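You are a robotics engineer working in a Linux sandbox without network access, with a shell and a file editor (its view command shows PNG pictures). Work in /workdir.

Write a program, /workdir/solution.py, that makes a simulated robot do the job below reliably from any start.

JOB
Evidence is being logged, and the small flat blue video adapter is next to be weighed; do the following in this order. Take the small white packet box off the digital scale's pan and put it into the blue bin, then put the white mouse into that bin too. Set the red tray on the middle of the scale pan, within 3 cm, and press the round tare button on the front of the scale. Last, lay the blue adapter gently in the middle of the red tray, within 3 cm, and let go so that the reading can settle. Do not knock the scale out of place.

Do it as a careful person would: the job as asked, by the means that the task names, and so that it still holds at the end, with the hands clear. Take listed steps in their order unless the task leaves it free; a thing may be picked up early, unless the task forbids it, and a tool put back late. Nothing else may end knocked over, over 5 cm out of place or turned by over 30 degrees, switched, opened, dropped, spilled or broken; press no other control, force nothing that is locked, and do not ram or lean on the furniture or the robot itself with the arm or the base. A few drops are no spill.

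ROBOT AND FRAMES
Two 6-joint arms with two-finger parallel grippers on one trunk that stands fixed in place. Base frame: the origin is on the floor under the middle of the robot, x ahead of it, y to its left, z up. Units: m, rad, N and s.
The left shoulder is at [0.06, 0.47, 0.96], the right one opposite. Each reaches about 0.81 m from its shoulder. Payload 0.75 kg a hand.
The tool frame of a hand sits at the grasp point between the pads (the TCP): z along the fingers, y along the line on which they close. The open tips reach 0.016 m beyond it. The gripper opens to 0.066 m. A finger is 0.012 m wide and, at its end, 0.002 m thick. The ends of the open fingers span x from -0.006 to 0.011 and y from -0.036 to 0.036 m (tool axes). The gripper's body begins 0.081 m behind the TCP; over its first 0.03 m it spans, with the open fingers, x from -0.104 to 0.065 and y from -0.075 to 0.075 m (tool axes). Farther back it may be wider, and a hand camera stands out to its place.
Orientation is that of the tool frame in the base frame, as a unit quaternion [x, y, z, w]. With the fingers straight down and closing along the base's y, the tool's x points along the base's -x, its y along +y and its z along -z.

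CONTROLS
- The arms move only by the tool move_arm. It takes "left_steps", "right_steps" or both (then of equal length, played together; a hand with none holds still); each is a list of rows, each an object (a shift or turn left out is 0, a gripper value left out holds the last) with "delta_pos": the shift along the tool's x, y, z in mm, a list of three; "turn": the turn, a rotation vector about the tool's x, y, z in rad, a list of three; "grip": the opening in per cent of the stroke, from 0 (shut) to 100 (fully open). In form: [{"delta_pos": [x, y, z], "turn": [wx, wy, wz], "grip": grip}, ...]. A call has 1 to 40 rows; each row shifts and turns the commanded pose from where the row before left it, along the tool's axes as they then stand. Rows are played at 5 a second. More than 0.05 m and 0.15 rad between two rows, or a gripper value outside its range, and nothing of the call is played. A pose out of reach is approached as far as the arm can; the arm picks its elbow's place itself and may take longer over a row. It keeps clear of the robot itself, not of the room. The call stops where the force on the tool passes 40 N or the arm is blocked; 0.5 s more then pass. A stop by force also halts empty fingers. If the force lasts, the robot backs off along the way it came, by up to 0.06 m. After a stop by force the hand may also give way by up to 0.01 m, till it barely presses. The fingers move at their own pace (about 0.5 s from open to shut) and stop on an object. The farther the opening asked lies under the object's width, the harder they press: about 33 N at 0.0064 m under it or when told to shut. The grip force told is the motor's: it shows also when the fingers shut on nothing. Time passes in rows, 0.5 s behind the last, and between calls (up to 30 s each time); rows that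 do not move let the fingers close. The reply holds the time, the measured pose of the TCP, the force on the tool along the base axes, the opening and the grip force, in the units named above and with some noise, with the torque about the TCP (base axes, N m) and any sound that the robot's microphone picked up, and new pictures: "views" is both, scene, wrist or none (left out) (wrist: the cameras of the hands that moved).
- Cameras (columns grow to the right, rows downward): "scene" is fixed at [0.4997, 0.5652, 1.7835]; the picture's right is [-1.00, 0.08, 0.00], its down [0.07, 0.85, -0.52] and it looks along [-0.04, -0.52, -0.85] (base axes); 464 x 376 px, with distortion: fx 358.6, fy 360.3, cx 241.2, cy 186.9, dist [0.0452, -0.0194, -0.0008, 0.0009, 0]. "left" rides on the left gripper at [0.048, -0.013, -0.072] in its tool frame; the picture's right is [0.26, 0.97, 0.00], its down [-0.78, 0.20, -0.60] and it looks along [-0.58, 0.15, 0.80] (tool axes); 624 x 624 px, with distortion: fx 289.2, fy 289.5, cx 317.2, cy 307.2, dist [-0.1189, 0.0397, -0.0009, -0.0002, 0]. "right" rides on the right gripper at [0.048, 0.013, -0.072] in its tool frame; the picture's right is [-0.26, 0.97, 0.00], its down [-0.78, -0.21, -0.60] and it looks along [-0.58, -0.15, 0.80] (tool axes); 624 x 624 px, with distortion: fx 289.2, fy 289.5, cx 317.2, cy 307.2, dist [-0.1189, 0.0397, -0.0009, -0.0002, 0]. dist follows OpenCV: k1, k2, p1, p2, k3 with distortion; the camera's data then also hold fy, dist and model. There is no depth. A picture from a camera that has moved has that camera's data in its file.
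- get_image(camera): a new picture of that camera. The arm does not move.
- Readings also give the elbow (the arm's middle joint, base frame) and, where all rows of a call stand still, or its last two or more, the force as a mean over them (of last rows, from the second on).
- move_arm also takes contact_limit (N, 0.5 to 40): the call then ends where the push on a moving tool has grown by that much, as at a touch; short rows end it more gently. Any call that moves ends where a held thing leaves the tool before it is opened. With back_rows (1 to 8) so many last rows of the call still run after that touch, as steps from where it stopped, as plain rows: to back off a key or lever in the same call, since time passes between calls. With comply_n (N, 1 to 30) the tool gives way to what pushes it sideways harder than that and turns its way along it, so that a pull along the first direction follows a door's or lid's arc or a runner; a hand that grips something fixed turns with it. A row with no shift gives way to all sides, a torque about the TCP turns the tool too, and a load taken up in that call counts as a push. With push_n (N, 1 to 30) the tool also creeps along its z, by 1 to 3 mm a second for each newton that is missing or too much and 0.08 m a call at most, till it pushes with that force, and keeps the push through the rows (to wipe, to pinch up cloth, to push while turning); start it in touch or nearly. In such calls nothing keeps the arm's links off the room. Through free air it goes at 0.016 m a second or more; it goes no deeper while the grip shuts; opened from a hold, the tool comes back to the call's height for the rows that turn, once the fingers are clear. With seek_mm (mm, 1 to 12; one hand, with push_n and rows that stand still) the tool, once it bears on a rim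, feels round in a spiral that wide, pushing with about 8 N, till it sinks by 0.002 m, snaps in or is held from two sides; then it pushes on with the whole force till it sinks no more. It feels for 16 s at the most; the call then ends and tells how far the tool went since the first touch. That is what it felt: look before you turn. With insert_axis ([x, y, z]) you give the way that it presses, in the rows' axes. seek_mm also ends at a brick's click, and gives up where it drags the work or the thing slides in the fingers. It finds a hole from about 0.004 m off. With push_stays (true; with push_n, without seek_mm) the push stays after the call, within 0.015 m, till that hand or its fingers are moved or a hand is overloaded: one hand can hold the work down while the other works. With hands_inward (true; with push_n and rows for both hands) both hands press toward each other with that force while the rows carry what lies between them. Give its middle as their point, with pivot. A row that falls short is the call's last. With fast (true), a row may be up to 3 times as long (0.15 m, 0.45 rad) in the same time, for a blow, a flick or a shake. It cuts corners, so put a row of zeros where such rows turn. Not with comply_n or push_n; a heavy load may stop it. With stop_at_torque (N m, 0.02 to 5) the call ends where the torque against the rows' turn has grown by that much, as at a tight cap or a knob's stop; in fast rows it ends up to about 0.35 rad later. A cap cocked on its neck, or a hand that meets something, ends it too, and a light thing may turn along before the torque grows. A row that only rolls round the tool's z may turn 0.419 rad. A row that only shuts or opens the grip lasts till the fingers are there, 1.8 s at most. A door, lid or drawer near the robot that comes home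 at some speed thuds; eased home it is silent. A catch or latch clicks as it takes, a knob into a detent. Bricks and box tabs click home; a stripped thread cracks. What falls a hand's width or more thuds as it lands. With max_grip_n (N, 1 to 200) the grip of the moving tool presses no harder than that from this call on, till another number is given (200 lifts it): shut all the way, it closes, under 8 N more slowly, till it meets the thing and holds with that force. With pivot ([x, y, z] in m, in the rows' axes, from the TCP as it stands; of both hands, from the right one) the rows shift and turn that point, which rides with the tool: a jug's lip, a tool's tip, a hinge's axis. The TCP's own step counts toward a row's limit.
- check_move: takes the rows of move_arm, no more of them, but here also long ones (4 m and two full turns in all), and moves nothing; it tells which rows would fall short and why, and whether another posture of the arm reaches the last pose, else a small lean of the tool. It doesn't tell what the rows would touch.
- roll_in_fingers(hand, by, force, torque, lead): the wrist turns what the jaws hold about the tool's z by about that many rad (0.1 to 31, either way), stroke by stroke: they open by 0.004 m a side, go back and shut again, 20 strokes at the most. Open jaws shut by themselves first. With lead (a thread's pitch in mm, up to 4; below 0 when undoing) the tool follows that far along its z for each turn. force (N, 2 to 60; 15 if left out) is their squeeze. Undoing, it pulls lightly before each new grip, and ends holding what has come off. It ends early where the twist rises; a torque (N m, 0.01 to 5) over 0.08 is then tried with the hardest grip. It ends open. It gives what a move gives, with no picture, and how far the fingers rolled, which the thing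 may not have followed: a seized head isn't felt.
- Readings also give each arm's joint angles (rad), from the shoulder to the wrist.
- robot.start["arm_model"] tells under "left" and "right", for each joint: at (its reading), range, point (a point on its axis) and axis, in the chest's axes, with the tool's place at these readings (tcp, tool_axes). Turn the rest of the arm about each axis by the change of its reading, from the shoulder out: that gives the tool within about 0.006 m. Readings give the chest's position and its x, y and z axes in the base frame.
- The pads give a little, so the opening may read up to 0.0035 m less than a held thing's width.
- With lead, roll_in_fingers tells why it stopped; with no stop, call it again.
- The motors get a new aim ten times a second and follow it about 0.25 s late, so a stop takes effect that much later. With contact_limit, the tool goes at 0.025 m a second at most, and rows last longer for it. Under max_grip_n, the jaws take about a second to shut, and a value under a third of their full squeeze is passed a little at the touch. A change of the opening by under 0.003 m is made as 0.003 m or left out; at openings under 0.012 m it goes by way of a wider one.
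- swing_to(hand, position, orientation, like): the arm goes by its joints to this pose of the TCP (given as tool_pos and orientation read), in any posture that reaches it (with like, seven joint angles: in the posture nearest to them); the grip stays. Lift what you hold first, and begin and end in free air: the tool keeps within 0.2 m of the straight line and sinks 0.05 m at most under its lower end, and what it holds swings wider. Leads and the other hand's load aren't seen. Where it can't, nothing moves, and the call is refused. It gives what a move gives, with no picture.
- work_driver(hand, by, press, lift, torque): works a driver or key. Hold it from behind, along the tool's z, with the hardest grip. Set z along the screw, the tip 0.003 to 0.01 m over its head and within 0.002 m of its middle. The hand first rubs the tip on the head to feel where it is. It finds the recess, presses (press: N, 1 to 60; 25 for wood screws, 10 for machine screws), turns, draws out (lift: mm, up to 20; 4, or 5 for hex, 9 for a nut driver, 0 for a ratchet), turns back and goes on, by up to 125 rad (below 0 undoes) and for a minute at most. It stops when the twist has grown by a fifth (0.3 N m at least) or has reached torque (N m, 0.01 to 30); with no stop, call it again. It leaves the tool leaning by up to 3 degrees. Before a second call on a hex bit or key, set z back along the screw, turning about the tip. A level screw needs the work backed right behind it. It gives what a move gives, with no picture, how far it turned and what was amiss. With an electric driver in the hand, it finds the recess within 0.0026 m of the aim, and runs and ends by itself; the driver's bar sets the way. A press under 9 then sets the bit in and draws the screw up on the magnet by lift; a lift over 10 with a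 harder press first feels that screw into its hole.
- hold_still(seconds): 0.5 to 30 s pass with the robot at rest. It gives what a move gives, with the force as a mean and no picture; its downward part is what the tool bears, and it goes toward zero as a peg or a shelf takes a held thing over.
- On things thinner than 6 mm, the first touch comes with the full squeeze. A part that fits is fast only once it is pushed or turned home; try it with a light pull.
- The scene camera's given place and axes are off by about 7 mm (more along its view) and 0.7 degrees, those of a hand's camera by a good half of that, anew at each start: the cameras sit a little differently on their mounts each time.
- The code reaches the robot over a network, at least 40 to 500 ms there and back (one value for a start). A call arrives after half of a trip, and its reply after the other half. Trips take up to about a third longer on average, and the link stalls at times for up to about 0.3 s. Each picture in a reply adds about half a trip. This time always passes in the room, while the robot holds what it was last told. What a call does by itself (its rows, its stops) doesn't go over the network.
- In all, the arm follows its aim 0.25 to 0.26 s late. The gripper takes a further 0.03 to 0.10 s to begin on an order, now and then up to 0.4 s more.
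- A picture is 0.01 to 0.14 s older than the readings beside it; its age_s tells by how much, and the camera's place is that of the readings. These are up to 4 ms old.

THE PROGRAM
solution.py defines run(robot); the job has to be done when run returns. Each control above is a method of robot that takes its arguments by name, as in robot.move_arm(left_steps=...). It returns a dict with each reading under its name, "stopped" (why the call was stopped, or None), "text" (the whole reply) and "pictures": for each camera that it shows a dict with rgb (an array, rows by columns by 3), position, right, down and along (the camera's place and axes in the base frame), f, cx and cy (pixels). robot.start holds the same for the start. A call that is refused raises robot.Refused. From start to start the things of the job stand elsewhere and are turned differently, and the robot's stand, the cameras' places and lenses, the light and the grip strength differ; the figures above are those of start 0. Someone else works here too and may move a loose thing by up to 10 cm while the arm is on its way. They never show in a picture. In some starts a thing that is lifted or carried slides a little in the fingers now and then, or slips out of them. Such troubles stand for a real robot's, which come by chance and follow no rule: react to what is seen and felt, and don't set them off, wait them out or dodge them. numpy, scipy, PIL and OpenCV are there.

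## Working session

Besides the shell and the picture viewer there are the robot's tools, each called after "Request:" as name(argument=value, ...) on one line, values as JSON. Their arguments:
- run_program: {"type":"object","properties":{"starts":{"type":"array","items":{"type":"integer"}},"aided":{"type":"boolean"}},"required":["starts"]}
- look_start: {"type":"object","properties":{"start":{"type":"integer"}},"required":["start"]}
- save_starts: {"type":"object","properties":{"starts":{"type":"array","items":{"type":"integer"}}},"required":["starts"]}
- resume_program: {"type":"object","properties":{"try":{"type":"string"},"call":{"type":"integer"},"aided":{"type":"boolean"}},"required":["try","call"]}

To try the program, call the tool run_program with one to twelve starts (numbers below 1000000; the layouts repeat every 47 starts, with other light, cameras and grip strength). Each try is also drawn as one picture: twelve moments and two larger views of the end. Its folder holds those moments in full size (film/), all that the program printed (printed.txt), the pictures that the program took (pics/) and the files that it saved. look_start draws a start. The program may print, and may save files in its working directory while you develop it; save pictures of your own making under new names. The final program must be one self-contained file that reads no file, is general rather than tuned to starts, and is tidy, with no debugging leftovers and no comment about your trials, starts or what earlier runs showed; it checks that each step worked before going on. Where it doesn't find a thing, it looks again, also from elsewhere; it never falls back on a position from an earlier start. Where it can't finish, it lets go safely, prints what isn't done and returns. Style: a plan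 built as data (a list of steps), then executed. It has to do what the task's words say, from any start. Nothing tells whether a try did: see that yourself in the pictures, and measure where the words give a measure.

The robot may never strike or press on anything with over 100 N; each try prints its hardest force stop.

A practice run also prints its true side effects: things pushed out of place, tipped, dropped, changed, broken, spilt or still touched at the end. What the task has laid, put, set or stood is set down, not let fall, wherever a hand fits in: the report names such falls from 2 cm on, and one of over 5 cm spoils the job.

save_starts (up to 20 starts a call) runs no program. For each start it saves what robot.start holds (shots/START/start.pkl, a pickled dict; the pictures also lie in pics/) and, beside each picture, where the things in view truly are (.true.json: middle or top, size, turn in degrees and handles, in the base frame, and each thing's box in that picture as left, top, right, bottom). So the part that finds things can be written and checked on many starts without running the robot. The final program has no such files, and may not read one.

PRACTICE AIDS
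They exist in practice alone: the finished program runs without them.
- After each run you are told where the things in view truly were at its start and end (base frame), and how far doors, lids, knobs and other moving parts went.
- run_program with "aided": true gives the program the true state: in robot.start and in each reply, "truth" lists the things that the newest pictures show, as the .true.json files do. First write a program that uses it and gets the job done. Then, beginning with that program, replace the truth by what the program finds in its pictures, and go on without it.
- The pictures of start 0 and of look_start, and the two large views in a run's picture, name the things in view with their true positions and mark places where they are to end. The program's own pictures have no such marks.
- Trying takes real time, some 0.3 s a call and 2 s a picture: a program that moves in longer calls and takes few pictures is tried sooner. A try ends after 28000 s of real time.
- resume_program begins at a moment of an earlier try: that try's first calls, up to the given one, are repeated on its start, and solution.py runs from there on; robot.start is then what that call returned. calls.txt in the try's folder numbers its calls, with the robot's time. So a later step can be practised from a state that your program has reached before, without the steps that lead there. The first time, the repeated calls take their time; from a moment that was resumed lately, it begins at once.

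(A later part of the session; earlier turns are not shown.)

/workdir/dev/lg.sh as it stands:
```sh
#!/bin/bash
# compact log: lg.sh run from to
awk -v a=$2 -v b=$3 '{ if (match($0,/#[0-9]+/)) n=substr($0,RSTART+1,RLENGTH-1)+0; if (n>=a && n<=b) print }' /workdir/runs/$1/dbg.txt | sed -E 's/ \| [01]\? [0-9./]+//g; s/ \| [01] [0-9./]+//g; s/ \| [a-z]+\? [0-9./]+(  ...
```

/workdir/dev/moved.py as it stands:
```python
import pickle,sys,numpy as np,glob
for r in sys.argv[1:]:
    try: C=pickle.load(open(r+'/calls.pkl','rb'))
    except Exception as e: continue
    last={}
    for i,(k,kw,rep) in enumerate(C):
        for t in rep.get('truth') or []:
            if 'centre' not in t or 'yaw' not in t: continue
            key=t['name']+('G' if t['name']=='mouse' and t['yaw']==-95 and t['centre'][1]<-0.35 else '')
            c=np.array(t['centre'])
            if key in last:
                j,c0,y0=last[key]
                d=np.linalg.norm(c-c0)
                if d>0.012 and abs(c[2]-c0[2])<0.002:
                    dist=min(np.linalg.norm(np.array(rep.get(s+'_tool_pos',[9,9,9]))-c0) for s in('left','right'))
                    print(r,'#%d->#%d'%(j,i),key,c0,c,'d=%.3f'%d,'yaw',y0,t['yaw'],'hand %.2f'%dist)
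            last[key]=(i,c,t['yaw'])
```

Request:
run_program(starts=[6,30,9,18,19,20,21,22,24,25,34,36], aided=true)

```text
start 6: the program ran to its end; ended at 910 s after 245 calls; force stops 0; side effects: mouse was let fall 4 cm into its place; picture: runs/014_start6/film.png
truly, at the start (base frame, m): screen wipes box middle [0.56, 0.09, 1.0], turned 180.0 degrees; parts bin middle [0.686, -0.144, 0.885], turned 3.0 degrees; mouse middle [0.38, -0.135, 0.857], turned -174.0 degrees; reject tray middle [0.488, -0.284, 0.852], turned 180.0 degrees; parcel scale pan top [0.56, 0.16, 0.945], turned -90.0 degrees; parcel scale tare button middle [0.396, 0.1, 0.904], slid to -0.0 (shut 0.0, open 0.002); video adapter middle [0.516, 0.427, 0.848], turned -80.0 degrees; parcel scale middle [0.54, 0.16, 1.05], turned -90.0 degrees
truly, at the end (base frame, m): screen wipes box middle [0.716, -0.103, 0.881], turned 80.0 degrees; parts bin middle [0.727, -0.143, 0.885], turned -1.0 degrees; mouse middle [0.749, -0.191, 0.861], turned -58.0 degrees; reject tray middle [0.563, 0.157, 0.957], turned -36.0 degrees; parcel scale pan top [0.56, 0.16, 0.945], turned -90.0 degrees; parcel scale tare button middle [0.396, 0.1, 0.904], slid to -0.0 (shut 0.0, open 0.002); video adapter middle [0.563, 0.154, 0.956], turned -78.0 degrees; mouse middle [0.57, -0.55, 0.857], turned -95.0 degrees; note pad middle [0.5, 0.75, 0.87], turned -160.0 degrees
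truly, parts that move: parcel scale tare button slides from 0 (shut) to 2 (open) mm: -0 at the start, -0 to 2 on the way, -0 at the end; second near repair desk laptop lid turns from 0 (shut) to 130 (open) degrees: -0 at the start, -0 to -0 on the way, -0 at the end
put the box into the bin: the right arm was stopped
put the box into the bin: the bin is not where it was
put the box into the bin: the box is not where it was

start 30: the program ran to its end; ended at 517 s after 166 calls; force stops 0; side effects: none; picture: runs/014_start30/film.png
truly, at the start (base frame, m): screen wipes box middle [0.51, 0.14, 1.0], turned 180.0 degrees; parts bin middle [0.614, -0.107, 0.885], turned -179.0 degrees; mouse middle [0.449, -0.032, 0.857], turned -162.0 degrees; reject tray middle [0.433, -0.247, 0.852], turned -180.0 degrees; parcel scale pan top [0.51, 0.21, 0.945], turned -90.0 degrees; parcel scale tare button middle [0.346, 0.15, 0.904], slid to -0.0 (shut 0.0, open 0.002); video adapter middle [0.463, 0.531, 0.848], turned -70.0 degrees; parcel scale middle [0.49, 0.21, 1.05], turned -90.0 degrees; mouse middle [0.52, -0.5, 0.857], turned -95.0 degrees
truly, at the end (base frame, m): screen wipes box middle [0.613, -0.062, 0.899], turned 1.0 degrees; parts bin middle [0.614, -0.108, 0.885], turned -179.0 degrees; mouse middle [0.637, -0.148, 0.861], turned 144.0 degrees; reject tray middle [0.51, 0.207, 0.957], turned -35.0 degrees; parcel scale pan top [0.51, 0.21, 0.945], turned -90.0 degrees; parcel scale tare button middle [0.346, 0.15, 0.904], slid to -0.0 (shut 0.0, open 0.002); video adapter middle [0.51, 0.206, 0.956], turned -34.0 degrees; mouse middle [0.52, -0.5, 0.857], turned -95.0 degrees; parcel scale middle [0.49, 0.21, 1.05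], turned -90.0 degrees; note pad middle [0.45, 0.8, 0.87], turned -160.0 degrees
truly, parts that move: parcel scale tare button slides from 0 (shut) to 2 (open) mm: -0 at the start, -0 to 2 on the way, -0 at the end; second near repair desk laptop lid turns from 0 (shut) to 130 (open) degrees: -0 at the start, -0 to -0 on the way, -0 at the end

start 9: the program ran to its end; ended at 331 s after 121 calls; force stops 1, the hardest at 40 N; side effects: none; picture: runs/014_start9/film.png
truly, at the start (base frame, m): screen wipes box middle [0.51, 0.04, 1.0], turned 180.0 degrees; parts bin middle [0.631, -0.214, 0.885], turned -160.0 degrees; mouse middle [0.409, -0.154, 0.857], turned 54.0 degrees; reject tray middle [0.415, -0.37, 0.852], turned 180.0 degrees; parcel scale pan top [0.51, 0.11, 0.945], turned -90.0 degrees; parcel scale tare button middle [0.346, 0.05, 0.904], slid to -0.0 (shut 0.0, open 0.002); video adapter middle [0.432, 0.36, 0.848], turned -9.0 degrees; note pad middle [0.45, 0.7, 0.87], turned -160.0 degrees; second near repair desk laptop lid middle [0.57, 0.67, 0.864], turned to -0.0 degrees (shut 0.0, open 130.0); laptop middle [0.57, 0.67, 0.849], turned -176.0 degrees; parcel scale middle [0.49, 0.11, 1.05], turned -90.0 degrees; laptop power adapter middle [0.63, 0.66, 0.887], turned -172.0 degrees
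truly, at the end (base frame, m): screen wipes box middle [0.672, -0.248, 0.899], turned 144.0 degrees; parts bin middle [0.631, -0.214, 0.885], turned -160.0 degrees; mouse middle [0.602, -0.183, 0.861], turned 93.0 degrees; reject tray middle [0.511, 0.105, 0.957], turned -114.0 degrees; parcel scale pan top [0.51, 0.11, 0.945], turned -90.0 degrees; parcel scale tare button middle [0.346, 0.05, 0.904], slid to -0.0 (shut 0.0, open 0.002); video adapter middle [0.512, 0.105, 0.956], turned 66.0 degrees; mouse middle [0.52, -0.6, 0.857], turned -95.0 degrees
truly, parts that move: parcel scale tare button slides from 0 (shut) to 2 (open) mm: -0 at the start, -0 to 2 on the way, -0 at the end; second near repair desk laptop lid turns from 0 (shut) to 130 (open) degrees: -0 at the start, -0 to -0 on the way, -0 at the end

start 18: the program ran to its end; ended at 362 s after 120 calls; force stops 0; side effects: none; picture: runs/014_start18/film.png
truly, at the start (base frame, m): screen wipes box middle [0.51, 0.04, 1.0], turned 180.0 degrees; parts bin middle [0.632, -0.268, 0.885], turned 16.0 degrees; mouse middle [0.42, -0.216, 0.857], turned 11.0 degrees; reject tray middle [0.43, -0.381, 0.852], turned 180.0 degrees; parcel scale pan top [0.51, 0.11, 0.945], turned -90.0 degrees; parcel scale tare button middle [0.346, 0.05, 0.904], slid to -0.0 (shut 0.0, open 0.002); video adapter middle [0.526, 0.323, 0.848], turned 162.0 degrees; note pad middle [0.45, 0.7, 0.87], turned -160.0 degrees; second near repair desk laptop lid middle [0.57, 0.67, 0.864], turned to -0.0 degrees (shut 0.0, open 130.0); laptop middle [0.57, 0.67, 0.849], turned -176.0 degrees; parcel scale middle [0.49, 0.11, 1.05], turned -90.0 degrees; laptop power adapter middle [0.63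, 0.66, 0.887], turned -172.0 degrees
truly, at the end (base frame, m): screen wipes box middle [0.656, -0.219, 0.899], turned -94.0 degrees; parts bin middle [0.632, -0.268, 0.885], turned 16.0 degrees; mouse middle [0.628, -0.306, 0.861], turned -53.0 degrees; reject tray middle [0.509, 0.111, 0.957], turned 114.0 degrees; parcel scale pan top [0.51, 0.11, 0.945], turned -90.0 degrees; parcel scale tare button middle [0.346, 0.05, 0.904], slid to -0.0 (shut 0.0, open 0.002); video adapter middle [0.511, 0.112, 0.956], turned -67.0 degrees; mouse middle [0.52, -0.6, 0.857], turned -95.0 degrees
truly, parts that move: parcel scale tare button slides from 0 (shut) to 2 (open) mm: -0 at the start, -0 to 2 on the way, -0 at the end; second near repair desk laptop lid turns from 0 (shut) to 130 (open) degrees: -0 at the start, -0 to -0 on the way, -0 at the end
put the mouse into the bin: the mouse is not where it was

start 19: the program ran to its end; ended at 386 s after 120 calls; force stops 0; side effects: none; picture: runs/014_start19/film.png
truly, at the start (base frame, m): screen wipes box middle [0.51, 0.04, 1.0], turned 180.0 degrees; parts bin middle [0.61, -0.188, 0.885], turned 165.0 degrees; mouse middle [0.37, -0.234, 0.857], turned 84.0 degrees; reject tray middle [0.413, -0.364, 0.852], turned 180.0 degrees; parcel scale pan top [0.51, 0.11, 0.945], turned -90.0 degrees; parcel scale tare button middle [0.346, 0.05, 0.904], slid to -0.0 (shut 0.0, open 0.002); video adapter middle [0.56, 0.359, 0.848], turned -144.0 degrees; parcel scale middle [0.49, 0.11, 1.05], turned -90.0 degrees
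truly, at the end (base frame, m): screen wipes box middle [0.653, -0.148, 0.899], turned -119.0 degrees; parts bin middle [0.61, -0.188, 0.885], turned 165.0 degrees; mouse middle [0.595, -0.225, 0.861], turned 174.0 degrees; reject tray middle [0.507, 0.108, 0.957], turned -114.0 degrees; parcel scale pan top [0.51, 0.11, 0.945], turned -90.0 degrees; parcel scale tare button middle [0.346, 0.05, 0.904], slid to -0.0 (shut 0.0, open 0.002); video adapter middle [0.507, 0.11, 0.956], turned -114.0 degrees; mouse middle [0.52, -0.6, 0.857], turned -95.0 degrees; second near repair desk laptop lid middle [0.57, 0.67, 0.864], turned to -0.0 degrees (shut 0.0, open 130.0)
truly, parts that move: parcel scale tare button slides from 0 (shut) to 2 (open) mm: -0 at the start, -0 to 2 on the way, -0 at the end; second near repair desk laptop lid turns from 0 (shut) to 130 (open) degrees: -0 at the start, -0 to -0 on the way, -0 at the end

start 20: the program ran to its end; ended at 359 s after 123 calls; force stops 0; side effects: none; picture: runs/014_start20/film.png
truly, at the start (base frame, m): screen wipes box middle [0.51, 0.04, 1.0], turned 180.0 degrees; parts bin middle [0.614, -0.191, 0.885], turned 5.0 degrees; mouse middle [0.413, -0.217, 0.857], turned -136.0 degrees; reject tray middle [0.42, -0.38, 0.852], turned 180.0 degrees; parcel scale pan top [0.51, 0.11, 0.945], turned -90.0 degrees; parcel scale tare button middle [0.346, 0.05, 0.904], slid to -0.0 (shut 0.0, open 0.002); video adapter middle [0.516, 0.369, 0.848], turned 8.0 degrees; note pad middle [0.45, 0.7, 0.87], turned -160.0 degrees; second near repair desk laptop lid middle [0.57, 0.67, 0.864], turned to -0.0 degrees (shut 0.0, open 130.0); parcel scale middle [0.49, 0.11, 1.05], turned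 -90.0 degrees; laptop middle [0.57, 0.67, 0.849], turned -176.0 degrees; laptop power adapter middle [0.63, 0.66, 0.887], turned -172.0 degrees
truly, at the end (base frame, m): screen wipes box middle [0.645, -0.145, 0.899], turned -110.0 degrees; parts bin middle [0.614, -0.191, 0.885], turned 5.0 degrees; mouse middle [0.63, -0.238, 0.861], turned -38.0 degrees; reject tray middle [0.508, 0.11, 0.957], turned 116.0 degrees; parcel scale pan top [0.51, 0.11, 0.945], turned -90.0 degrees; parcel scale tare button middle [0.346, 0.05, 0.904], slid to -0.0 (shut 0.0, open 0.002); video adapter middle [0.508, 0.11, 0.956], turned 115.0 degrees; note pad middle [0.45, 0.7, 0.87], turned -160.0 degrees; mouse middle [0.52, -0.6, 0.857], turned -95.0 degrees; second near repair desk laptop lid middle [0.57, 0.67, 0.864], turned to -0.0 degrees (shut 0.0, open 130.0); laptop middle [0.57, 0.67, 0.849], turned -176.0 degrees; laptop power adapter middle [0.63, 0.66, 0.887], turned -172.0 degrees
truly, parts that move: parcel scale tare button slides from 0 (shut) to 2 (open) mm: -0 at the start, -0 to 2 on the way, -0 at the end; second near repair desk laptop lid turns from 0 (shut) to 130 (open) degrees: -0 at the start, -0 to -0 on the way, -0 at the end
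put the mouse into the bin: the mouse is not where it was

start 21: the program ran to its end; ended at 358 s after 137 calls; force stops 0; side effects: none; picture: runs/014_start21/film.png
truly, at the start (base frame, m): screen wipes box middle [0.51, 0.04, 1.0], turned 180.0 degrees; parts bin middle [0.568, -0.174, 0.885], turned 97.0 degrees; mouse middle [0.402, -0.222, 0.857], turned -176.0 degrees; reject tray middle [0.426, -0.404, 0.852], turned 180.0 degrees; parcel scale pan top [0.51, 0.11, 0.945], turned -90.0 degrees; parcel scale tare button middle [0.346, 0.05, 0.904], slid to -0.0 (shut 0.0, open 0.002); video adapter middle [0.532, 0.371, 0.848], turned -86.0 degrees; note pad middle [0.45, 0.7, 0.87], turned -160.0 degrees; second near repair desk laptop lid middle [0.57, 0.67, 0.864], turned to -0.0 degrees (shut 0.0, open 130.0); parcel scale middle [0.49, 0.11, 1.05], turned -90.0 degrees; laptop middle [0.57, 0.67, 0.849], turned -176.0 degrees; laptop power adapter middle [0.63, 0.66, 0.887], turned -172.0 degrees
truly, at the end (base frame, m): screen wipes box middle [0.629, -0.179, 0.899], turned -92.0 degrees; parts bin middle [0.568, -0.174, 0.885], turned 97.0 degrees; mouse middle [0.534, -0.166, 0.861], turned -87.0 degrees; reject tray middle [0.503, 0.104, 0.957], turned 114.0 degrees; parcel scale pan top [0.51, 0.11, 0.945], turned -90.0 degrees; parcel scale tare button middle [0.346, 0.05, 0.904], slid to -0.0 (shut 0.0, open 0.002); video adapter middle [0.504, 0.102, 0.956], turned -66.0 degrees; note pad middle [0.45, 0.7, 0.87], turned -160.0 degrees; mouse middle [0.52, -0.6, 0.857], turned -95.0 degrees; second near repair desk laptop lid middle [0.57, 0.67, 0.864], turned to -0.0 degrees (shut 0.0, open 130.0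); laptop middle [0.57, 0.67, 0.849], turned -176.0 degrees; laptop power adapter middle [0.63, 0.66, 0.887], turned -172.0 degrees
truly, parts that move: parcel scale tare button slides from 0 (shut) to 2 (open) mm: -0 at the start, -0 to 2 on the way, -0 at the end; second near repair desk laptop lid turns from 0 (shut) to 130 (open) degrees: -0 at the start, -0 to -0 on the way, -0 at the end
put the box into the bin: the box is not where it was
put the adapter into the tray: the adapter is not where it was

start 22: the program ran to its end; ended at 367 s after 124 calls; force stops 1, the hardest at 40 N; side effects: none; picture: runs/014_start22/film.png
truly, at the start (base frame, m): screen wipes box middle [0.51, 0.04, 1.0], turned 180.0 degrees; parts bin middle [0.625, -0.217, 0.885], turned 158.0 degrees; mouse middle [0.38, -0.16, 0.857], turned -49.0 degrees; reject tray middle [0.426, -0.42, 0.852], turned 180.0 degrees; parcel scale pan top [0.51, 0.11, 0.945], turned -90.0 degrees; parcel scale tare button middle [0.346, 0.05, 0.904], slid to -0.0 (shut 0.0, open 0.002); video adapter middle [0.497, 0.377, 0.848], turned -128.0 degrees; parcel scale middle [0.49, 0.11, 1.05], turned -90.0 degrees
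truly, at the end (base frame, m): screen wipes box middle [0.63, -0.155, 0.899], turned 171.0 degrees; parts bin middle [0.625, -0.217, 0.885], turned 158.0 degrees; mouse middle [0.609, -0.25, 0.861], turned 152.0 degrees; reject tray middle [0.507, 0.11, 0.957], turned 171.0 degrees; parcel scale pan top [0.51, 0.11, 0.945], turned -90.0 degrees; parcel scale tare button middle [0.346, 0.05, 0.904], slid to -0.0 (shut 0.0, open 0.002); video adapter middle [0.506, 0.11, 0.956], turned 172.0 degrees; mouse middle [0.52, -0.6, 0.857], turned -95.0 degrees
truly, parts that move: parcel scale tare button slides from 0 (shut) to 2 (open) mm: -0 at the start, -0 to 2 on the way, -0 at the end; second near repair desk laptop lid turns from 0 (shut) to 130 (open) degrees: -0 at the start, -0 to -0 on the way, -0 at the end
put the tray on the scale: the tray is not where it was

start 24: the program ran to its end; ended at 360 s after 130 calls; force stops 0; side effects: none; picture: runs/014_start24/film.png
truly, at the start (base frame, m): screen wipes box middle [0.51, 0.04, 1.0], turned 180.0 degrees; parts bin middle [0.608, -0.27, 0.885], turned -10.0 degrees; mouse middle [0.328, -0.15, 0.857], turned -93.0 degrees; reject tray middle [0.409, -0.345, 0.852], turned 180.0 degrees; parcel scale tare button middle [0.346, 0.05, 0.904], slid to -0.0 (shut 0.0, open 0.002); video adapter middle [0.424, 0.444, 0.848], turned 127.0 degrees; note pad middle [0.45, 0.7, 0.87], turned -160.0 degrees; parcel scale middle [0.49, 0.11, 1.05], turned -90.0 degrees; second near repair desk laptop lid middle [0.57, 0.67, 0.864], turned to -0.0 degrees (shut 0.0, open 130.0); laptop middle [0.57, 0.67, 0.849], turned -176.0 degrees; laptop power adapter middle [0.63, 0.66,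 0.887], turned -172.0 degrees
truly, at the end (base frame, m): screen wipes box middle [0.61, -0.221, 0.899], turned -102.0 degrees; parts bin middle [0.608, -0.27, 0.885], turned -10.0 degrees; mouse middle [0.594, -0.313, 0.861], turned 26.0 degrees; reject tray middle [0.511, 0.108, 0.957], turned -114.0 degrees; parcel scale pan top [0.51, 0.11, 0.945], turned -90.0 degrees; parcel scale tare button middle [0.346, 0.05, 0.904], slid to -0.0 (shut 0.0, open 0.002); video adapter middle [0.514, 0.107, 0.956], turned 67.0 degrees; note pad middle [0.45, 0.7, 0.87], turned -160.0 degrees; mouse middle [0.52, -0.6, 0.857], turned -95.0 degrees; second near repair desk laptop lid middle [0.57, 0.67, 0.864], turned to -0.0 degrees (shut 0.0, open 130.0); laptop middle [0.57, 0.67, 0.849], turned -176.0 degrees; laptop power adapter middle [0.63, 0.66, 0.887], turned -172.0 degrees
truly, parts that move: parcel scale tare button slides from 0 (shut) to 2 (open) mm: -0 at the start, -0 to 2 on the way, -0 at the end; second near repair desk laptop lid turns from 0 (shut) to 130 (open) degrees: -0 at the start, -0 to -0 on the way, -0 at the end

start 25: the program ran to its end; ended at 294 s after 114 calls; force stops 0; side effects: none; picture: runs/014_start25/film.png
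truly, at the start (base frame, m): screen wipes box middle [0.51, 0.04, 1.0], turned 180.0 degrees; parts bin middle [0.58, -0.17, 0.885], turned -180.0 degrees; mouse middle [0.353, -0.176, 0.857], turned 62.0 degrees; reject tray middle [0.398, -0.298, 0.852], turned 180.0 degrees; parcel scale pan top [0.51, 0.11, 0.945], turned -90.0 degrees; parcel scale tare button middle [0.346, 0.05, 0.904], slid to -0.0 (shut 0.0, open 0.002); video adapter middle [0.433, 0.324, 0.848], turned 33.0 degrees; parcel scale middle [0.49, 0.11, 1.05], turned -90.0 degrees
truly, at the end (base frame, m): screen wipes box middle [0.608, -0.12, 0.899], turned -99.0 degrees; parts bin middle [0.58, -0.17, 0.885], turned 180.0 degrees; mouse middle [0.57, -0.205, 0.861], turned 4.0 degrees; reject tray middle [0.51, 0.109, 0.957], turned -115.0 degrees; parcel scale pan top [0.51, 0.11, 0.945], turned -90.0 degrees; parcel scale tare button middle [0.346, 0.05, 0.904], slid to -0.0 (shut 0.0, open 0.002); video adapter middle [0.511, 0.108, 0.956], turned 66.0 degrees; mouse middle [0.52, -0.6, 0.857], turned -95.0 degrees
truly, parts that move: parcel scale tare button slides from 0 (shut) to 2 (open) mm: -0 at the start, -0 to 2 on the way, -0 at the end; second near repair desk laptop lid turns from 0 (shut) to 130 (open) degrees: -0 at the start, -0 to -0 on the way, -0 at the end

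start 34: the program ran to its end; ended at 591 s after 179 calls; force stops 0; side effects: none; picture: runs/014_start34/film.png
truly, at the start (base frame, m): screen wipes box middle [0.56, 0.09, 1.0], turned 180.0 degrees; parts bin middle [0.674, -0.169, 0.885], turned -4.0 degrees; mouse middle [0.462, -0.151, 0.857], turned -40.0 degrees; reject tray middle [0.456, -0.292, 0.852], turned 180.0 degrees; parcel scale pan top [0.56, 0.16, 0.945], turned -90.0 degrees; parcel scale tare button middle [0.396, 0.1, 0.904], slid to -0.0 (shut 0.0, open 0.002); video adapter middle [0.466, 0.49, 0.848], turned -130.0 degrees; note pad middle [0.5, 0.75, 0.87], turned -160.0 degrees; parcel scale middle [0.54, 0.16, 1.05], turned -90.0 degrees
truly, at the end (base frame, m): screen wipes box middle [0.699, -0.128, 0.899], turned 44.0 degrees; parts bin middle [0.674, -0.169, 0.885], turned -5.0 degrees; mouse middle [0.658, -0.208, 0.861], turned 91.0 degrees; reject tray middle [0.558, 0.159, 0.957], turned -59.0 degrees; parcel scale pan top [0.56, 0.16, 0.945], turned -90.0 degrees; parcel scale tare button middle [0.396, 0.1, 0.904], slid to -0.0 (shut 0.0, open 0.002); video adapter middle [0.56, 0.161, 0.956], turned -60.0 degrees; mouse middle [0.57, -0.55, 0.857], turned -95.0 degrees; note pad middle [0.5, 0.75, 0.87], turned -160.0 degrees
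truly, parts that move: parcel scale tare button slides from 0 (shut) to 2 (open) mm: -0 at the start, -0 to 2 on the way, -0 at the end; second near repair desk laptop lid turns from 0 (shut) to 130 (open) degrees: -0 at the start, -0 to -0 on the way, -0 at the end

start 36: the program ran to its end; ended at 479 s after 84 calls; force stops 0; side effects: none; picture: runs/014_start36/film.png
truly, at the start (base frame, m): screen wipes box middle [0.51, 0.04, 1.0], turned 180.0 degrees; parts bin middle [0.625, -0.185, 0.885], turned 0.0 degrees; mouse middle [0.421, -0.119, 0.857], turned -107.0 degrees; reject tray middle [0.435, -0.372, 0.852], turned -180.0 degrees; parcel scale pan top [0.51, 0.11, 0.945], turned -90.0 degrees; parcel scale tare button middle [0.346, 0.05, 0.904], slid to -0.0 (shut 0.0, open 0.002); video adapter middle [0.502, 0.367, 0.848], turned -21.0 degrees; note pad middle [0.45, 0.7, 0.87], turned -160.0 degrees; parcel scale middle [0.49, 0.11, 1.05], turned -90.0 degrees; second near repair desk laptop lid middle [0.57, 0.67, 0.864], turned to -0.0 degrees (shut 0.0, open 130.0); laptop middle [0.57, 0.67, 0.849], turned -176.0 degrees; laptop power adapter middle [0.63, 0.66, 0.887], turned -172.0 degrees
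truly, at the end (base frame, m): screen wipes box middle [0.544, 0.035, 1.0], turned 167.0 degrees; parts bin middle [0.625, -0.185, 0.885], turned 0.0 degrees; mouse middle [0.421, -0.119, 0.857], turned -107.0 degrees; reject tray middle [0.435, -0.372, 0.852], turned -180.0 degrees; parcel scale pan top [0.51, 0.11, 0.945], turned -90.0 degrees; parcel scale tare button middle [0.346, 0.05, 0.904], slid to -0.0 (shut 0.0, open 0.002); video adapter middle [0.502, 0.367, 0.848], turned -21.0 degrees; mouse middle [0.52, -0.6, 0.857], turned -95.0 degrees
truly, parts that move: parcel scale tare button slides from 0 (shut) to 2 (open) mm: -0 at the start, -0 to -0 on the way, -0 at the end; second near repair desk laptop lid turns from 0 (shut) to 130 (open) degrees: -0 at the start, -0 to -0 on the way, -0 at the end
put the box into the bin: the box is not where it was
put the box into the bin: the box is not where it was
put the box into the bin: the fingers missed the box
put the box into the bin: the left arm was stopped
put the box into the bin: the left arm was stopped
put the box into the bin: the left arm was stopped
put the box into the bin: the left arm was stopped
not done: put the box into the bin; put the mouse into the bin; put the tray on the scale; press the tare button; put the adapter into the tray
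```

```bash
cd /workdir; bash dev/lg.sh 014_start36 0 60 200 | sed -E 's/ F\[[^]]*\]//' | head -70; python3 dev/moved.py runs/014_start36
```

```text
#0 look scene ['scale', 'box'] 3.8s | sca 0.99/1.0 (-1 -11 -0 y-0) | box 1.00/1.0 (-0 -11 0 y-1)
 #1 t6 l n8 to [0.3 0.48 1.12] err [ 0.1 -0.3 -2. ] 0.2 w66.1 b-0/-6 e1.75
 #2 t10 r n12 to [ 0.31 -0.38 1.12] err [-0.3 0.7 -1.6] 0.5 w66.1 b-5/-0 e1.70
#3 look scene [] 0.4s | sca 0.99/0.9 (-1 -11 -0 y-0) | box 1.00/1.0 (0 -11 -0 y-1)
#4 look right ['bin', 'tray', 'mouse'] 9.1s | bin 0.79/0.7 (1 21 0 y0) | tra 1.00/1.0 (-2 15 1 y1) | mou 1.00/0.6 (-3 30 1 y-0)
#5 look left ['adapter'] 1.8s | ada 1.00/1.0 (4 -12 -0 y0)
 #6 t25 r n12 to [ 0.543 -0.225 1.029] err [ 0.8 -3.9 -1.1] 0.3 w66.1 b-1/-9 e0.74
#7 look right ['bin'] 2.3s | box 0.85/0.6 (-1 -19 -0 y-3) | bin 0.93/0.8 (-1 20 0 y-1) | mou 0.93/1.0 (-7 28 1 y1)
 #8 t30 r n10 to [ 0.425 -0.15 1.056] err [-1.9 -0.3 -0.1] 0.4 w66.1 b-5/-1 e0.78
#9 look right ['mouse'] 1.2s | box 0.79/0.3 (-2 -21 -0 y-3) | bin 1.00/0.3 (-2 19 -0 y-0) | mou 0.96/1.0 (-7 22 1 y2)
plan r:box>bin r:mouse>bin cost 24.2 tilt 63 target [ 0.65 -0.118 0.845] lean 1 25.3s
plan l:box>scale r:box>bin r:mouse>bin cost 22.3 tilt 46 target [0.45 0.012 0.946] lean 1 49.0s
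 #10 t67 r n31 to [0.432 0.023 1.066] err [-5.8 -3.6 -5.2] 0.8 w66.1 b0/-13 e0.75
 #11 t68 r n1 to [0.432 0.023 1.066] err [ 0.6 -1.3 -0. ] 0.6 w66.1 b-4/-4 e0.66
#12 look right ['box'] 3.9s | box 0.87/0.8 (34 14 0 y83) | bin 0.99/0.4 (-3 17 -0 y1)
SETBACK the box is not where it was
plan r:box>bin r:mouse>bin cost 24.4 tilt 66 target [ 0.633 -0.124 0.846] lean 2 21.4s
plan l:box>scale r:box>bin r:mouse>bin cost 23.6 tilt 61 target [0.454 0.003 0.946] lean 1 46.1s
 #14 t110 r n20 to [ 0.536 -0.017 1.074] err [-0.2 -4.9 -4.1] 0.5 w66.1 b-9/1 e0.79
#15 look right ['box'] 4.9s | sca 0.91/0.5 (1 -16 -0 y0) | box 1.00/0.6 (3 -11 0 y-1)
SETBACK the box is not where it was
plan r:box>bin r:mouse>bin cost 24.8 tilt 64 target [ 0.612 -0.123 0.846] lean 2 23.6s
plan l:box>scale r:box>bin r:mouse>bin cost 21.6 tilt 43 target [0.446 0.003 0.946] lean 1 42.0s
 #17 t154 r n20 to [0.434 0.03 1.059] err [-5.6 12.4 0.4] 1.8 w66.1 b3/-11 e0.61
 #18 t156 r n1 to [0.434 0.03 1.059] err [ 1.8 -0.3 0.1] 0.4 w66.1 b-5/1 e0.66
#19 look right ['box'] 1.1s | sca 0.66/0.4 (1 -16 -0 y0) | box 1.00/0.7 (2 -5 0 y-10) | bin 0.96/0.4 (2 11 0 y1)
 #21 t168 r n4 to [0.433 0.038 1.059] err [ -0.9 3.6 -23.4] 2.4 w66.1 b-17/-3 e0.16
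 #22 t170 r n1 to [0.433 0.038 1.059] err [ 0.1 0.9 -3.6] 0.6 w66.1 b-5/-15 e0.21
 #23 t173 r n3 to [0.458 0.033 1.045] err [ 0.2 -1.9 1.4] 0.5 w66.1 b-1/-18 e0.17
#24 look right ['box'] 1.0s | box 0.99/0.6 (-1 -1 0 y-8) | bin 1.00/0.5 (3 10 0 y1)
 #25 t175 r n1 to [0.463 0.029 1.042] err [-0.6 0.9 -3.1] 0.3 w66.1 b-9/-12 e0.15
 #26 t177 r n7 to [0.485 0.024 1.029] err [ 1.2 2. -18.9] 1.4 w66.1 b-21/-22 e0.17
 #27 t178 r n1 to [0.485 0.024 1.029] err [-0.2 -4.3 23.4] 2.0 w66.1 b-9/-10 e0.12
 #28 t180 r n1 to [0.485 0.024 1.029] err [0.5 0.7 1.1] 0.8 w66.1 b3/-22 e0.19
 #29 grip 0 -> 0.0 force 4.4
 #30 grip 66 -> 65.8 force 0.0
 #31 t187 r n7 to [0.476 0.006 1.089] err [-0.3 -0.4 2.3] 0.3 w65.8 b-5/-10 e0.14
SETBACK the fingers missed the box
 #33 t203 r n21 to [ 0.419 -0.05 1.142] err [1.1 0.8 2.2] 0.5 w65.8 b-8/-2 e0.70
#34 look right ['box'] 3.2s | box 0.99/0.9 (1 8 0 y1) | bin 0.93/0.4 (2 9 0 y1)
plan r:box>bin r:mouse>bin cost 1762.3 tilt 70 target [ 0.612 -0.13 0.851] lean 5 9.2s
plan l:box>scale r:box>bin r:mouse>bin cost 20.5 tilt 40 target [0.458 0.013 0.945] lean 0 49.1s
 #35 t237 r n14 to [ 0.31 -0.38 1.12] err [ 0.1 -0.3 0.8] 0.4 w65.8 b-7/-2 e1.69
 #36 t245 l n18 to [0.5 0.059 1.072] err [0.8 1.2 3. ] 0.5 w66.1 b-4/6 e0.72
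#37 look left ['box'] 1.0s | sca 0.74/0.5 (-1 -15 -0 y-0) | box 1.00/0.8 (2 10 0 y1) | bin 1.00/0.3 (2 10 0 y0)
 #38 t247 l n2 to [0.502 0.06 1.072] err [ 2.5 1.8 -0.2] 0.3 w66.1 b-2/1 e0.74
 #39 t249 l n3 to [0.52 0.056 1.049] err [-7. -8.6 18.4] 2.7 w66.1 b10/13 e0.69
 #40 t250 l n1 to [0.52 0.056 1.049] err [-6.1 -7.4 18.1] 2.5 w66.1 b22/23 e0.69
 #41 t251 l n3 to [0.504 0.062 1.072] err [ 1.7 2.1 -0.4] 0.5 w66.1 b-1/1 e0.74
SETBACK the left arm was stopped
 #42 t257 l n14 to [0.479 0.155 1.147] err [ 0.3 -1.8 -2.4] 0.4 w66.1 b-5/-0 e0.71
#43 look left ['box'] 1.4s | sca 0.62/0.4 (0 -15 -0 y-0) | box 1.00/1.0 (1 8 0 y-0) | bin 0.98/0.4 (2 9 0 y-0)
plan r:box>bin r:mouse>bin cost 1811.8 tilt 70 target [ 0.642 -0.243 0.856] lean 2 6.6s
plan l:box>scale r:box>bin r:mouse>bin cost 23.1 tilt 41 target [0.447 0.028 0.946] lean 1 42.1s
 #44 t294 l n12 to [0.531 0.058 1.088] err [-1.2 -1.6 -3.3] 1.2 w66.1 b-13/5 e0.49
#45 look left ['box'] 2.0s | sca 0.81/0.4 (1 -16 -0 y-0) | box 0.99/0.8 (3 10 0 y-0) | bin 0.96/0.4 (2 10 -0 y-0)
 #46 t298 l n1 to [0.533 0.059 1.088] err [ 1.7 -1.7 -2.3] 0.5 w66.1 b-14/-3 e0.51
 #47 t299 l n3 to [0.544 0.051 1.058] err [-1.2 -0.1 6.2] 0.7 w66.1 b-2/-7 e0.53
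#48 look left ['box'] 1.8s | sca 0.68/0.3 (1 -16 -0 y-0) | box 1.00/0.8 (3 10 0 y-0) | bin 0.98/0.4 (2 10 0 y-0)
 #49 t302 l n2 to [0.545 0.051 1.051] err [ 1. -0.4 0.9] 0.2 w66.1 b-9/5 e0.54
 #50 t306 l n8 to [0.549 0.05 1.023] err [ 0.3 0.3 -5. ] 0.5 w66.1 b-14/-3 e0.65
 #51 grip 0 -> 49.3 force 13.2
 #52 t310 l n5 to [0.545 0.051 1.052] err [-0.3 -0.1 3. ] 0.4 w49.3 b-11/1 e0.54
#53 look left [] 0.8s | sca 0.72/0.2 (1 -16 -0 y-0) | box 0.80/0.9 (4 10 36 y0 t1/0) | bin 0.98/0.4 (1 10 0 y-0)
plan l:box>scale r:box>bin r:mouse>bin cost 19.3 tilt 90 target [0.452 0.051 0.945] lean 0 35.1s
 #55 t350 l n23 to [0.425 0.085 1.128] err [ 0.3 1.4 -1.4] 0.7 w49.0 b-6/-6 e0.55
#56 look left ['scale'] 0.7s | box 0.74/0.9 (2 5 44 y1 t1/1) | bin 0.96/0.3 (1 9 0 y-0)
#57 look scene ['scale'] 0.8s | sca 0.98/0.8 (-0 -14 -0 y-0) | bin 0.63/0.4 (1 10 0 y-0) | tra 0.96/0.6 (-0 -2 1 y2) | ada 0.98/1.0 (-0 -12 -0 y0)
 #58 t354 l n2 to [0.425 0.086 1.128] err [ 2.7 -1.6 -2.2] 0.4 w49.0 b-14/-1 e0.57
 #59 t356 l n5 to [0.447 0.068 1.078] err [-0.7 0.7 5.5] 0.7 w49.0 b-4/0 e0.57
runs/014_start36 #25->#26 screen wipes box [0.521 0.045 1.   ] [0.545 0.041 1.   ] d=0.024 yaw 169.0 167.0 hand 0.04
```

```bash
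cd /workdir; wc -l dev/src/*.py dev/debug.py; cat dev/src/a_*.py dev/src/b_*.py
```

```text
  150 dev/src/a_geometry.py
   70 dev/src/b_things.py
  102 dev/src/c_arms.py
  128 dev/src/d_pictures.py
  177 dev/src/e_estimate.py
   90 dev/src/f_search.py
  218 dev/src/g_planning.py
  207 dev/src/h_motion.py
  216 dev/src/i_cell.py
  268 dev/src/j_steps.py
   73 dev/debug.py
 1699 total
"""Clear the scale, tare it with the red tray on it, and lay the blue adapter in the tray.

The things are found by matching the edges of their models in the pictures. The same matches tell
where the hands truly are, so each grasp and each setting down is aimed by what was last seen.
"""
import contextlib
import copy
import functools
import itertools
from collections import Counter
from dataclasses import dataclass, replace

import cv2
import numpy as np
from scipy.spatial import ConvexHull
from scipy.spatial.transform import Rotation

UP = np.array([0.0, 0.0, 1.0])
DEGREE = np.pi / 180
RANDOM = np.random.default_rng(0)


# ---------------------------------------------------------------- geometry

def turn(vector):
    """Rotation matrices for rotation vectors of any leading shape."""
    vector = np.asarray(vector, float)
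    return Rotation.from_rotvec(vector.reshape(-1, 3)).as_matrix().reshape(vector.shape[:-1] + (3, 3))


def about(axis, angle):
    return turn(np.asarray(angle, float)[..., None] * np.eye(3)[axis])


def rotvec(matrix):
    return Rotation.from_matrix(matrix.reshape(-1, 3, 3)).as_rotvec().reshape(matrix.shape[:-1])


def frame(position=(0, 0, 0), rotation=np.eye(3)):
    """Homogeneous poses; positions and rotations broadcast against each other."""
    position = np.asarray(position, float)
    pose = np.zeros(np.broadcast_shapes(position.shape[:-1], rotation.shape[:-2]) + (4, 4))
    pose[..., :3, :3], pose[..., :3, 3], pose[..., 3, 3] = rotation, position, 1
    return pose


def inv(pose):
    return np.linalg.inv(pose)


def apply(pose, points):
    return np.asarray(points, float) @ np.swapaxes(pose[..., :3, :3], -1, -2) + pose[..., None, :3, 3]


def shift(pose, way):
    return frame(pose[..., :3, 3] + way, pose[..., :3, :3])


def nudge(pose, twist):
    """The pose shifted by twist[:3] and turned about its own origin by twist[3:], in base axes."""
    return frame(pose[..., :3, 3] + twist[..., :3], turn(twist[..., 3:]) @ pose[..., :3, :3])


def gap(pose, goal):
    """The twist that nudges a pose onto the goal."""
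    rotation = goal[..., :3, :3] @ np.swapaxes(pose[..., :3, :3], -1, -2)
    return np.concatenate([goal[..., :3, 3] - pose[..., :3, 3], rotvec(rotation)], -1)


def length(vectors):
    return np.linalg.norm(vectors, axis=-1)


def near(pose, other, distance, angle):
    twist = gap(pose, other)
    return length(twist[:3]) < distance and length(twist[3:]) < angle


def unit(vectors):
    return vectors / (length(vectors)[..., None] + 1e-12)


def block(x, y, z):
    return np.array(list(itertools.product(x, y, z)), float)


def ring(radius, count):
    angle = (np.arange(count) + 0.5) * 2 * np.pi / count
    return radius * np.c_[np.cos(angle), np.sin(angle), np.zeros(count)]


class Shape:
    """A body of convex parts, with points along its edges to be matched in pictures.

    The parts have the named colour, the plain parts have none that is of use.
    """

    def __init__(self, parts=(), colour=None, plain_parts=(), step=0.005, lowest_edge=-1.0):
        self.colour = colour
        self.tinted_parts = np.array([True] * len(parts) + [False] * len(plain_parts))
        self.corners = np.vstack([*parts, *plain_parts])
        self.low, self.high = self.corners.min(0), self.corners.max(0)
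        self.middle = (self.low + self.high) / 2
        self.planes, edges = [], []
        for part, tinted in zip([*parts, *plain_parts], self.tinted_parts):
            hull = ConvexHull(part)
            self.planes.append(np.unique(hull.equations.round(7), axis=0))
            for face, neighbours in enumerate(hull.neighbors):
                for corner, other in enumerate(neighbours):
                    flatness = hull.equations[face, :3] @ hull.equations[other, :3]
                    if other < face or flatness > 0.9999:
                        continue
                    start, end = part[np.delete(hull.simplices[face], corner)]
                    count = max(1, round(length(end - start) / step))
                    edges += [(point, unit(end - start), flatness < 0.6, tinted)
                              for point in start + np.outer((np.arange(count) + 0.5) / count, end - start)
                              if point[2] > lowest_edge]
        self.points, self.tangents, self.creases, self.tinted = map(np.array, zip(*edges))

    def hits(self, pose, targets, shrink=0.0, reach=1.0):
        """For each part, which sight lines from the origin to the targets pass through it."""
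        origin = inv(pose)[:3, 3]
        lines = (targets @ pose[:3, :3]).T
        hits = []
        for planes in self.planes:
            slope = planes[:, :3] @ lines + 1e-12
            crossing = -(planes[:, :3] @ origin + planes[:, 3] + shrink)[:, None] / slope
            hits.append(np.where(slope < 0, crossing, 0).max(0) < np.where(slope > 0, crossing, reach).min(0))
        return np.array(hits)

    def distance(self, pose, points, limit=0.08):
        """Distance of points from the body, up to the limit; a little low beside corners, negative inside."""
        local = apply(inv(pose), points)
        close = (np.abs(local - self.middle) < (self.high - self.low) / 2 + limit).all(-1)
        flat, apart = local[close].T.astype(np.float32), np.full(close.shape, limit)
        apart[close] = np.min([(planes[:, :3] @ flat + planes[:, 3:]).max(0, initial=-1)
                               for planes in map(np.float32, self.planes)], axis=0)
        return apart

    def edges(self, pose):
        """Edge points seen from the origin, the way out across each, and which are outline, and coloured."""
        points = apply(pose, self.points)
        across = unit(np.cross(points, self.tangents @ pose[:3, :3].T))
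        alike = self.tinted_parts[:, None] | ~self.tinted
        left, right = ((self.hits(pose, points + side * 2e-5 * across, reach=9.0) & alike).any(0) for side in (-1, 1))
        outline = left != right
        across[right & outline] *= -1
        keep = outline | self.creases
        keep[keep] = ~self.hits(pose, points[keep], shrink=0.0003).any(0)
        return points[keep], across[keep], outline[keep], (outline & self.tinted)[keep]


# ---------------------------------------------------------------- the things of the job
# Each thing has its origin on the surface under it; the scale's lies under the middle of its pan.

DESK_TOP = 0.84
PAN_HALF, PAN_TOP = np.array([0.113, 0.159]), 0.105
BIN_HALF, BIN_HEIGHT, BIN_FLOOR, BIN_WALL = np.array([0.085, 0.105]), 0.09, 0.004, 0.004
TRAY_HALF, TRAY_HEIGHT, TRAY_FLOOR, TRAY_WALL = np.array([0.08, 0.04]), 0.025, 0.006, 0.004
BUTTON = frame([-0.164, -0.06, 0.066], about(1, -np.arcsin(0.51)))
DISPLAY = frame([0.13, 0.0, 0.372])


def open_box(half, height, floor, wall, front_height):
    (a, b), c = half, half - wall
    return [block((-a, -c[0]), (-b, b), (0, height)), block((c[0], a), (-b, b), (0, height)),
            block((-c[0], c[0]), (c[1], b), (0, height)), block((-c[0], c[0]), (-b, -c[1]), (0, front_height)),
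            block((-c[0], c[0]), (-c[1], c[1]), (0, floor))]


def scale_parts():
    profile = [(-0.201, 0.011), (-0.201, 0.04), (-0.118, 0.088), (0.13, 0.088), (0.13, 0.011)]
    return [np.array([(x, y, z) for x, z in profile for y in (-0.1475, 0.1475)]),
            block((-0.1, 0.05), (-0.08, 0.08), (0, 0.011)),
            block((-PAN_HALF[0], PAN_HALF[0]), (-PAN_HALF[1], PAN_HALF[1]), (PAN_TOP - 0.006, PAN_TOP - 0.001)),
            np.vstack([ring(0.0125, 12) + (0.144, 0, z) for z in (0.05, 0.322)]),
            block((0.13, 0.158), (-0.0895, 0.0895), (0.3215, 0.422)),
            apply(BUTTON, np.vstack([ring(0.01, 12) + z * UP for z in (-0.003, 0.001)]))]


def mouse_dome():
    points = [(0.0307 * np.sin(a) * u * (1 - 0.075 * np.cos(a)), 0.0528 * np.cos(a) - 0.0007,
               max(0.0, 0.0074 + 0.029 * np.sin(a) * v))
              for a in np.linspace(0, np.pi, 11) for u, v, _ in ring(1, 14)]
    return np.unique(np.round(points, 6), axis=0)


def adapter_body():
    return np.vstack([block((-a, a), (-b, b), heights) for a, b, heights in (
        (0.02, 0.017, (0.003, 0.013)), (0.017, 0.02, (0.003, 0.013)), (0.017, 0.017, (0, 0.016)))])


SHAPES = {
    "scale": Shape(plain_parts=scale_parts(), step=0.008),
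    "bin": Shape(open_box(BIN_HALF, BIN_HEIGHT, BIN_FLOOR, BIN_WALL, 0.0495), "blue", step=0.007),
    "tray": Shape(open_box(TRAY_HALF, TRAY_HEIGHT, TRAY_FLOOR, TRAY_WALL, TRAY_HEIGHT), "red"),
    "box": Shape(plain_parts=[block((-0.0375, 0.0375), (-0.025, 0.025), (0, 0.11))]),
    "mouse": Shape([mouse_dome()], "white", step=0.005),
    "adapter": Shape([adapter_body()], "blue", [block((-0.011, 0.011), (-0.032, -0.02), (0.005, 0.011))], 0.003),
}

# What things can be set on: its height over the owner's origin and its half size.
SURFACES = {"scale": (PAN_TOP, PAN_HALF), "bin": (BIN_FLOOR, BIN_HALF - BIN_WALL),
            "tray": (TRAY_FLOOR, TRAY_HALF - TRAY_WALL)}

# The ways a thing can rest, if more than upright, and the turns to try when looking for it.
RESTS = {"box": [np.eye(3), about(1, np.pi / 2), about(0, np.pi / 2)]}
TURNS = {"scale": 0.7, "tray": np.pi / 2, "box": np.pi / 2}


def resting(name, rotation, spot):
    """The pose of a thing so turned that has its middle over the spot and its lowest point level with it."""
    shape = SHAPES[name]
    offset = rotation @ shape.middle
    offset[..., 2] = (rotation[..., 2, :] @ shape.corners.T).min(-1)
    return frame(spot - offset, rotation)


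def middle(name, pose):
    return pose[..., :3, :3] @ SHAPES[name].middle + pose[..., :3, 3]
```

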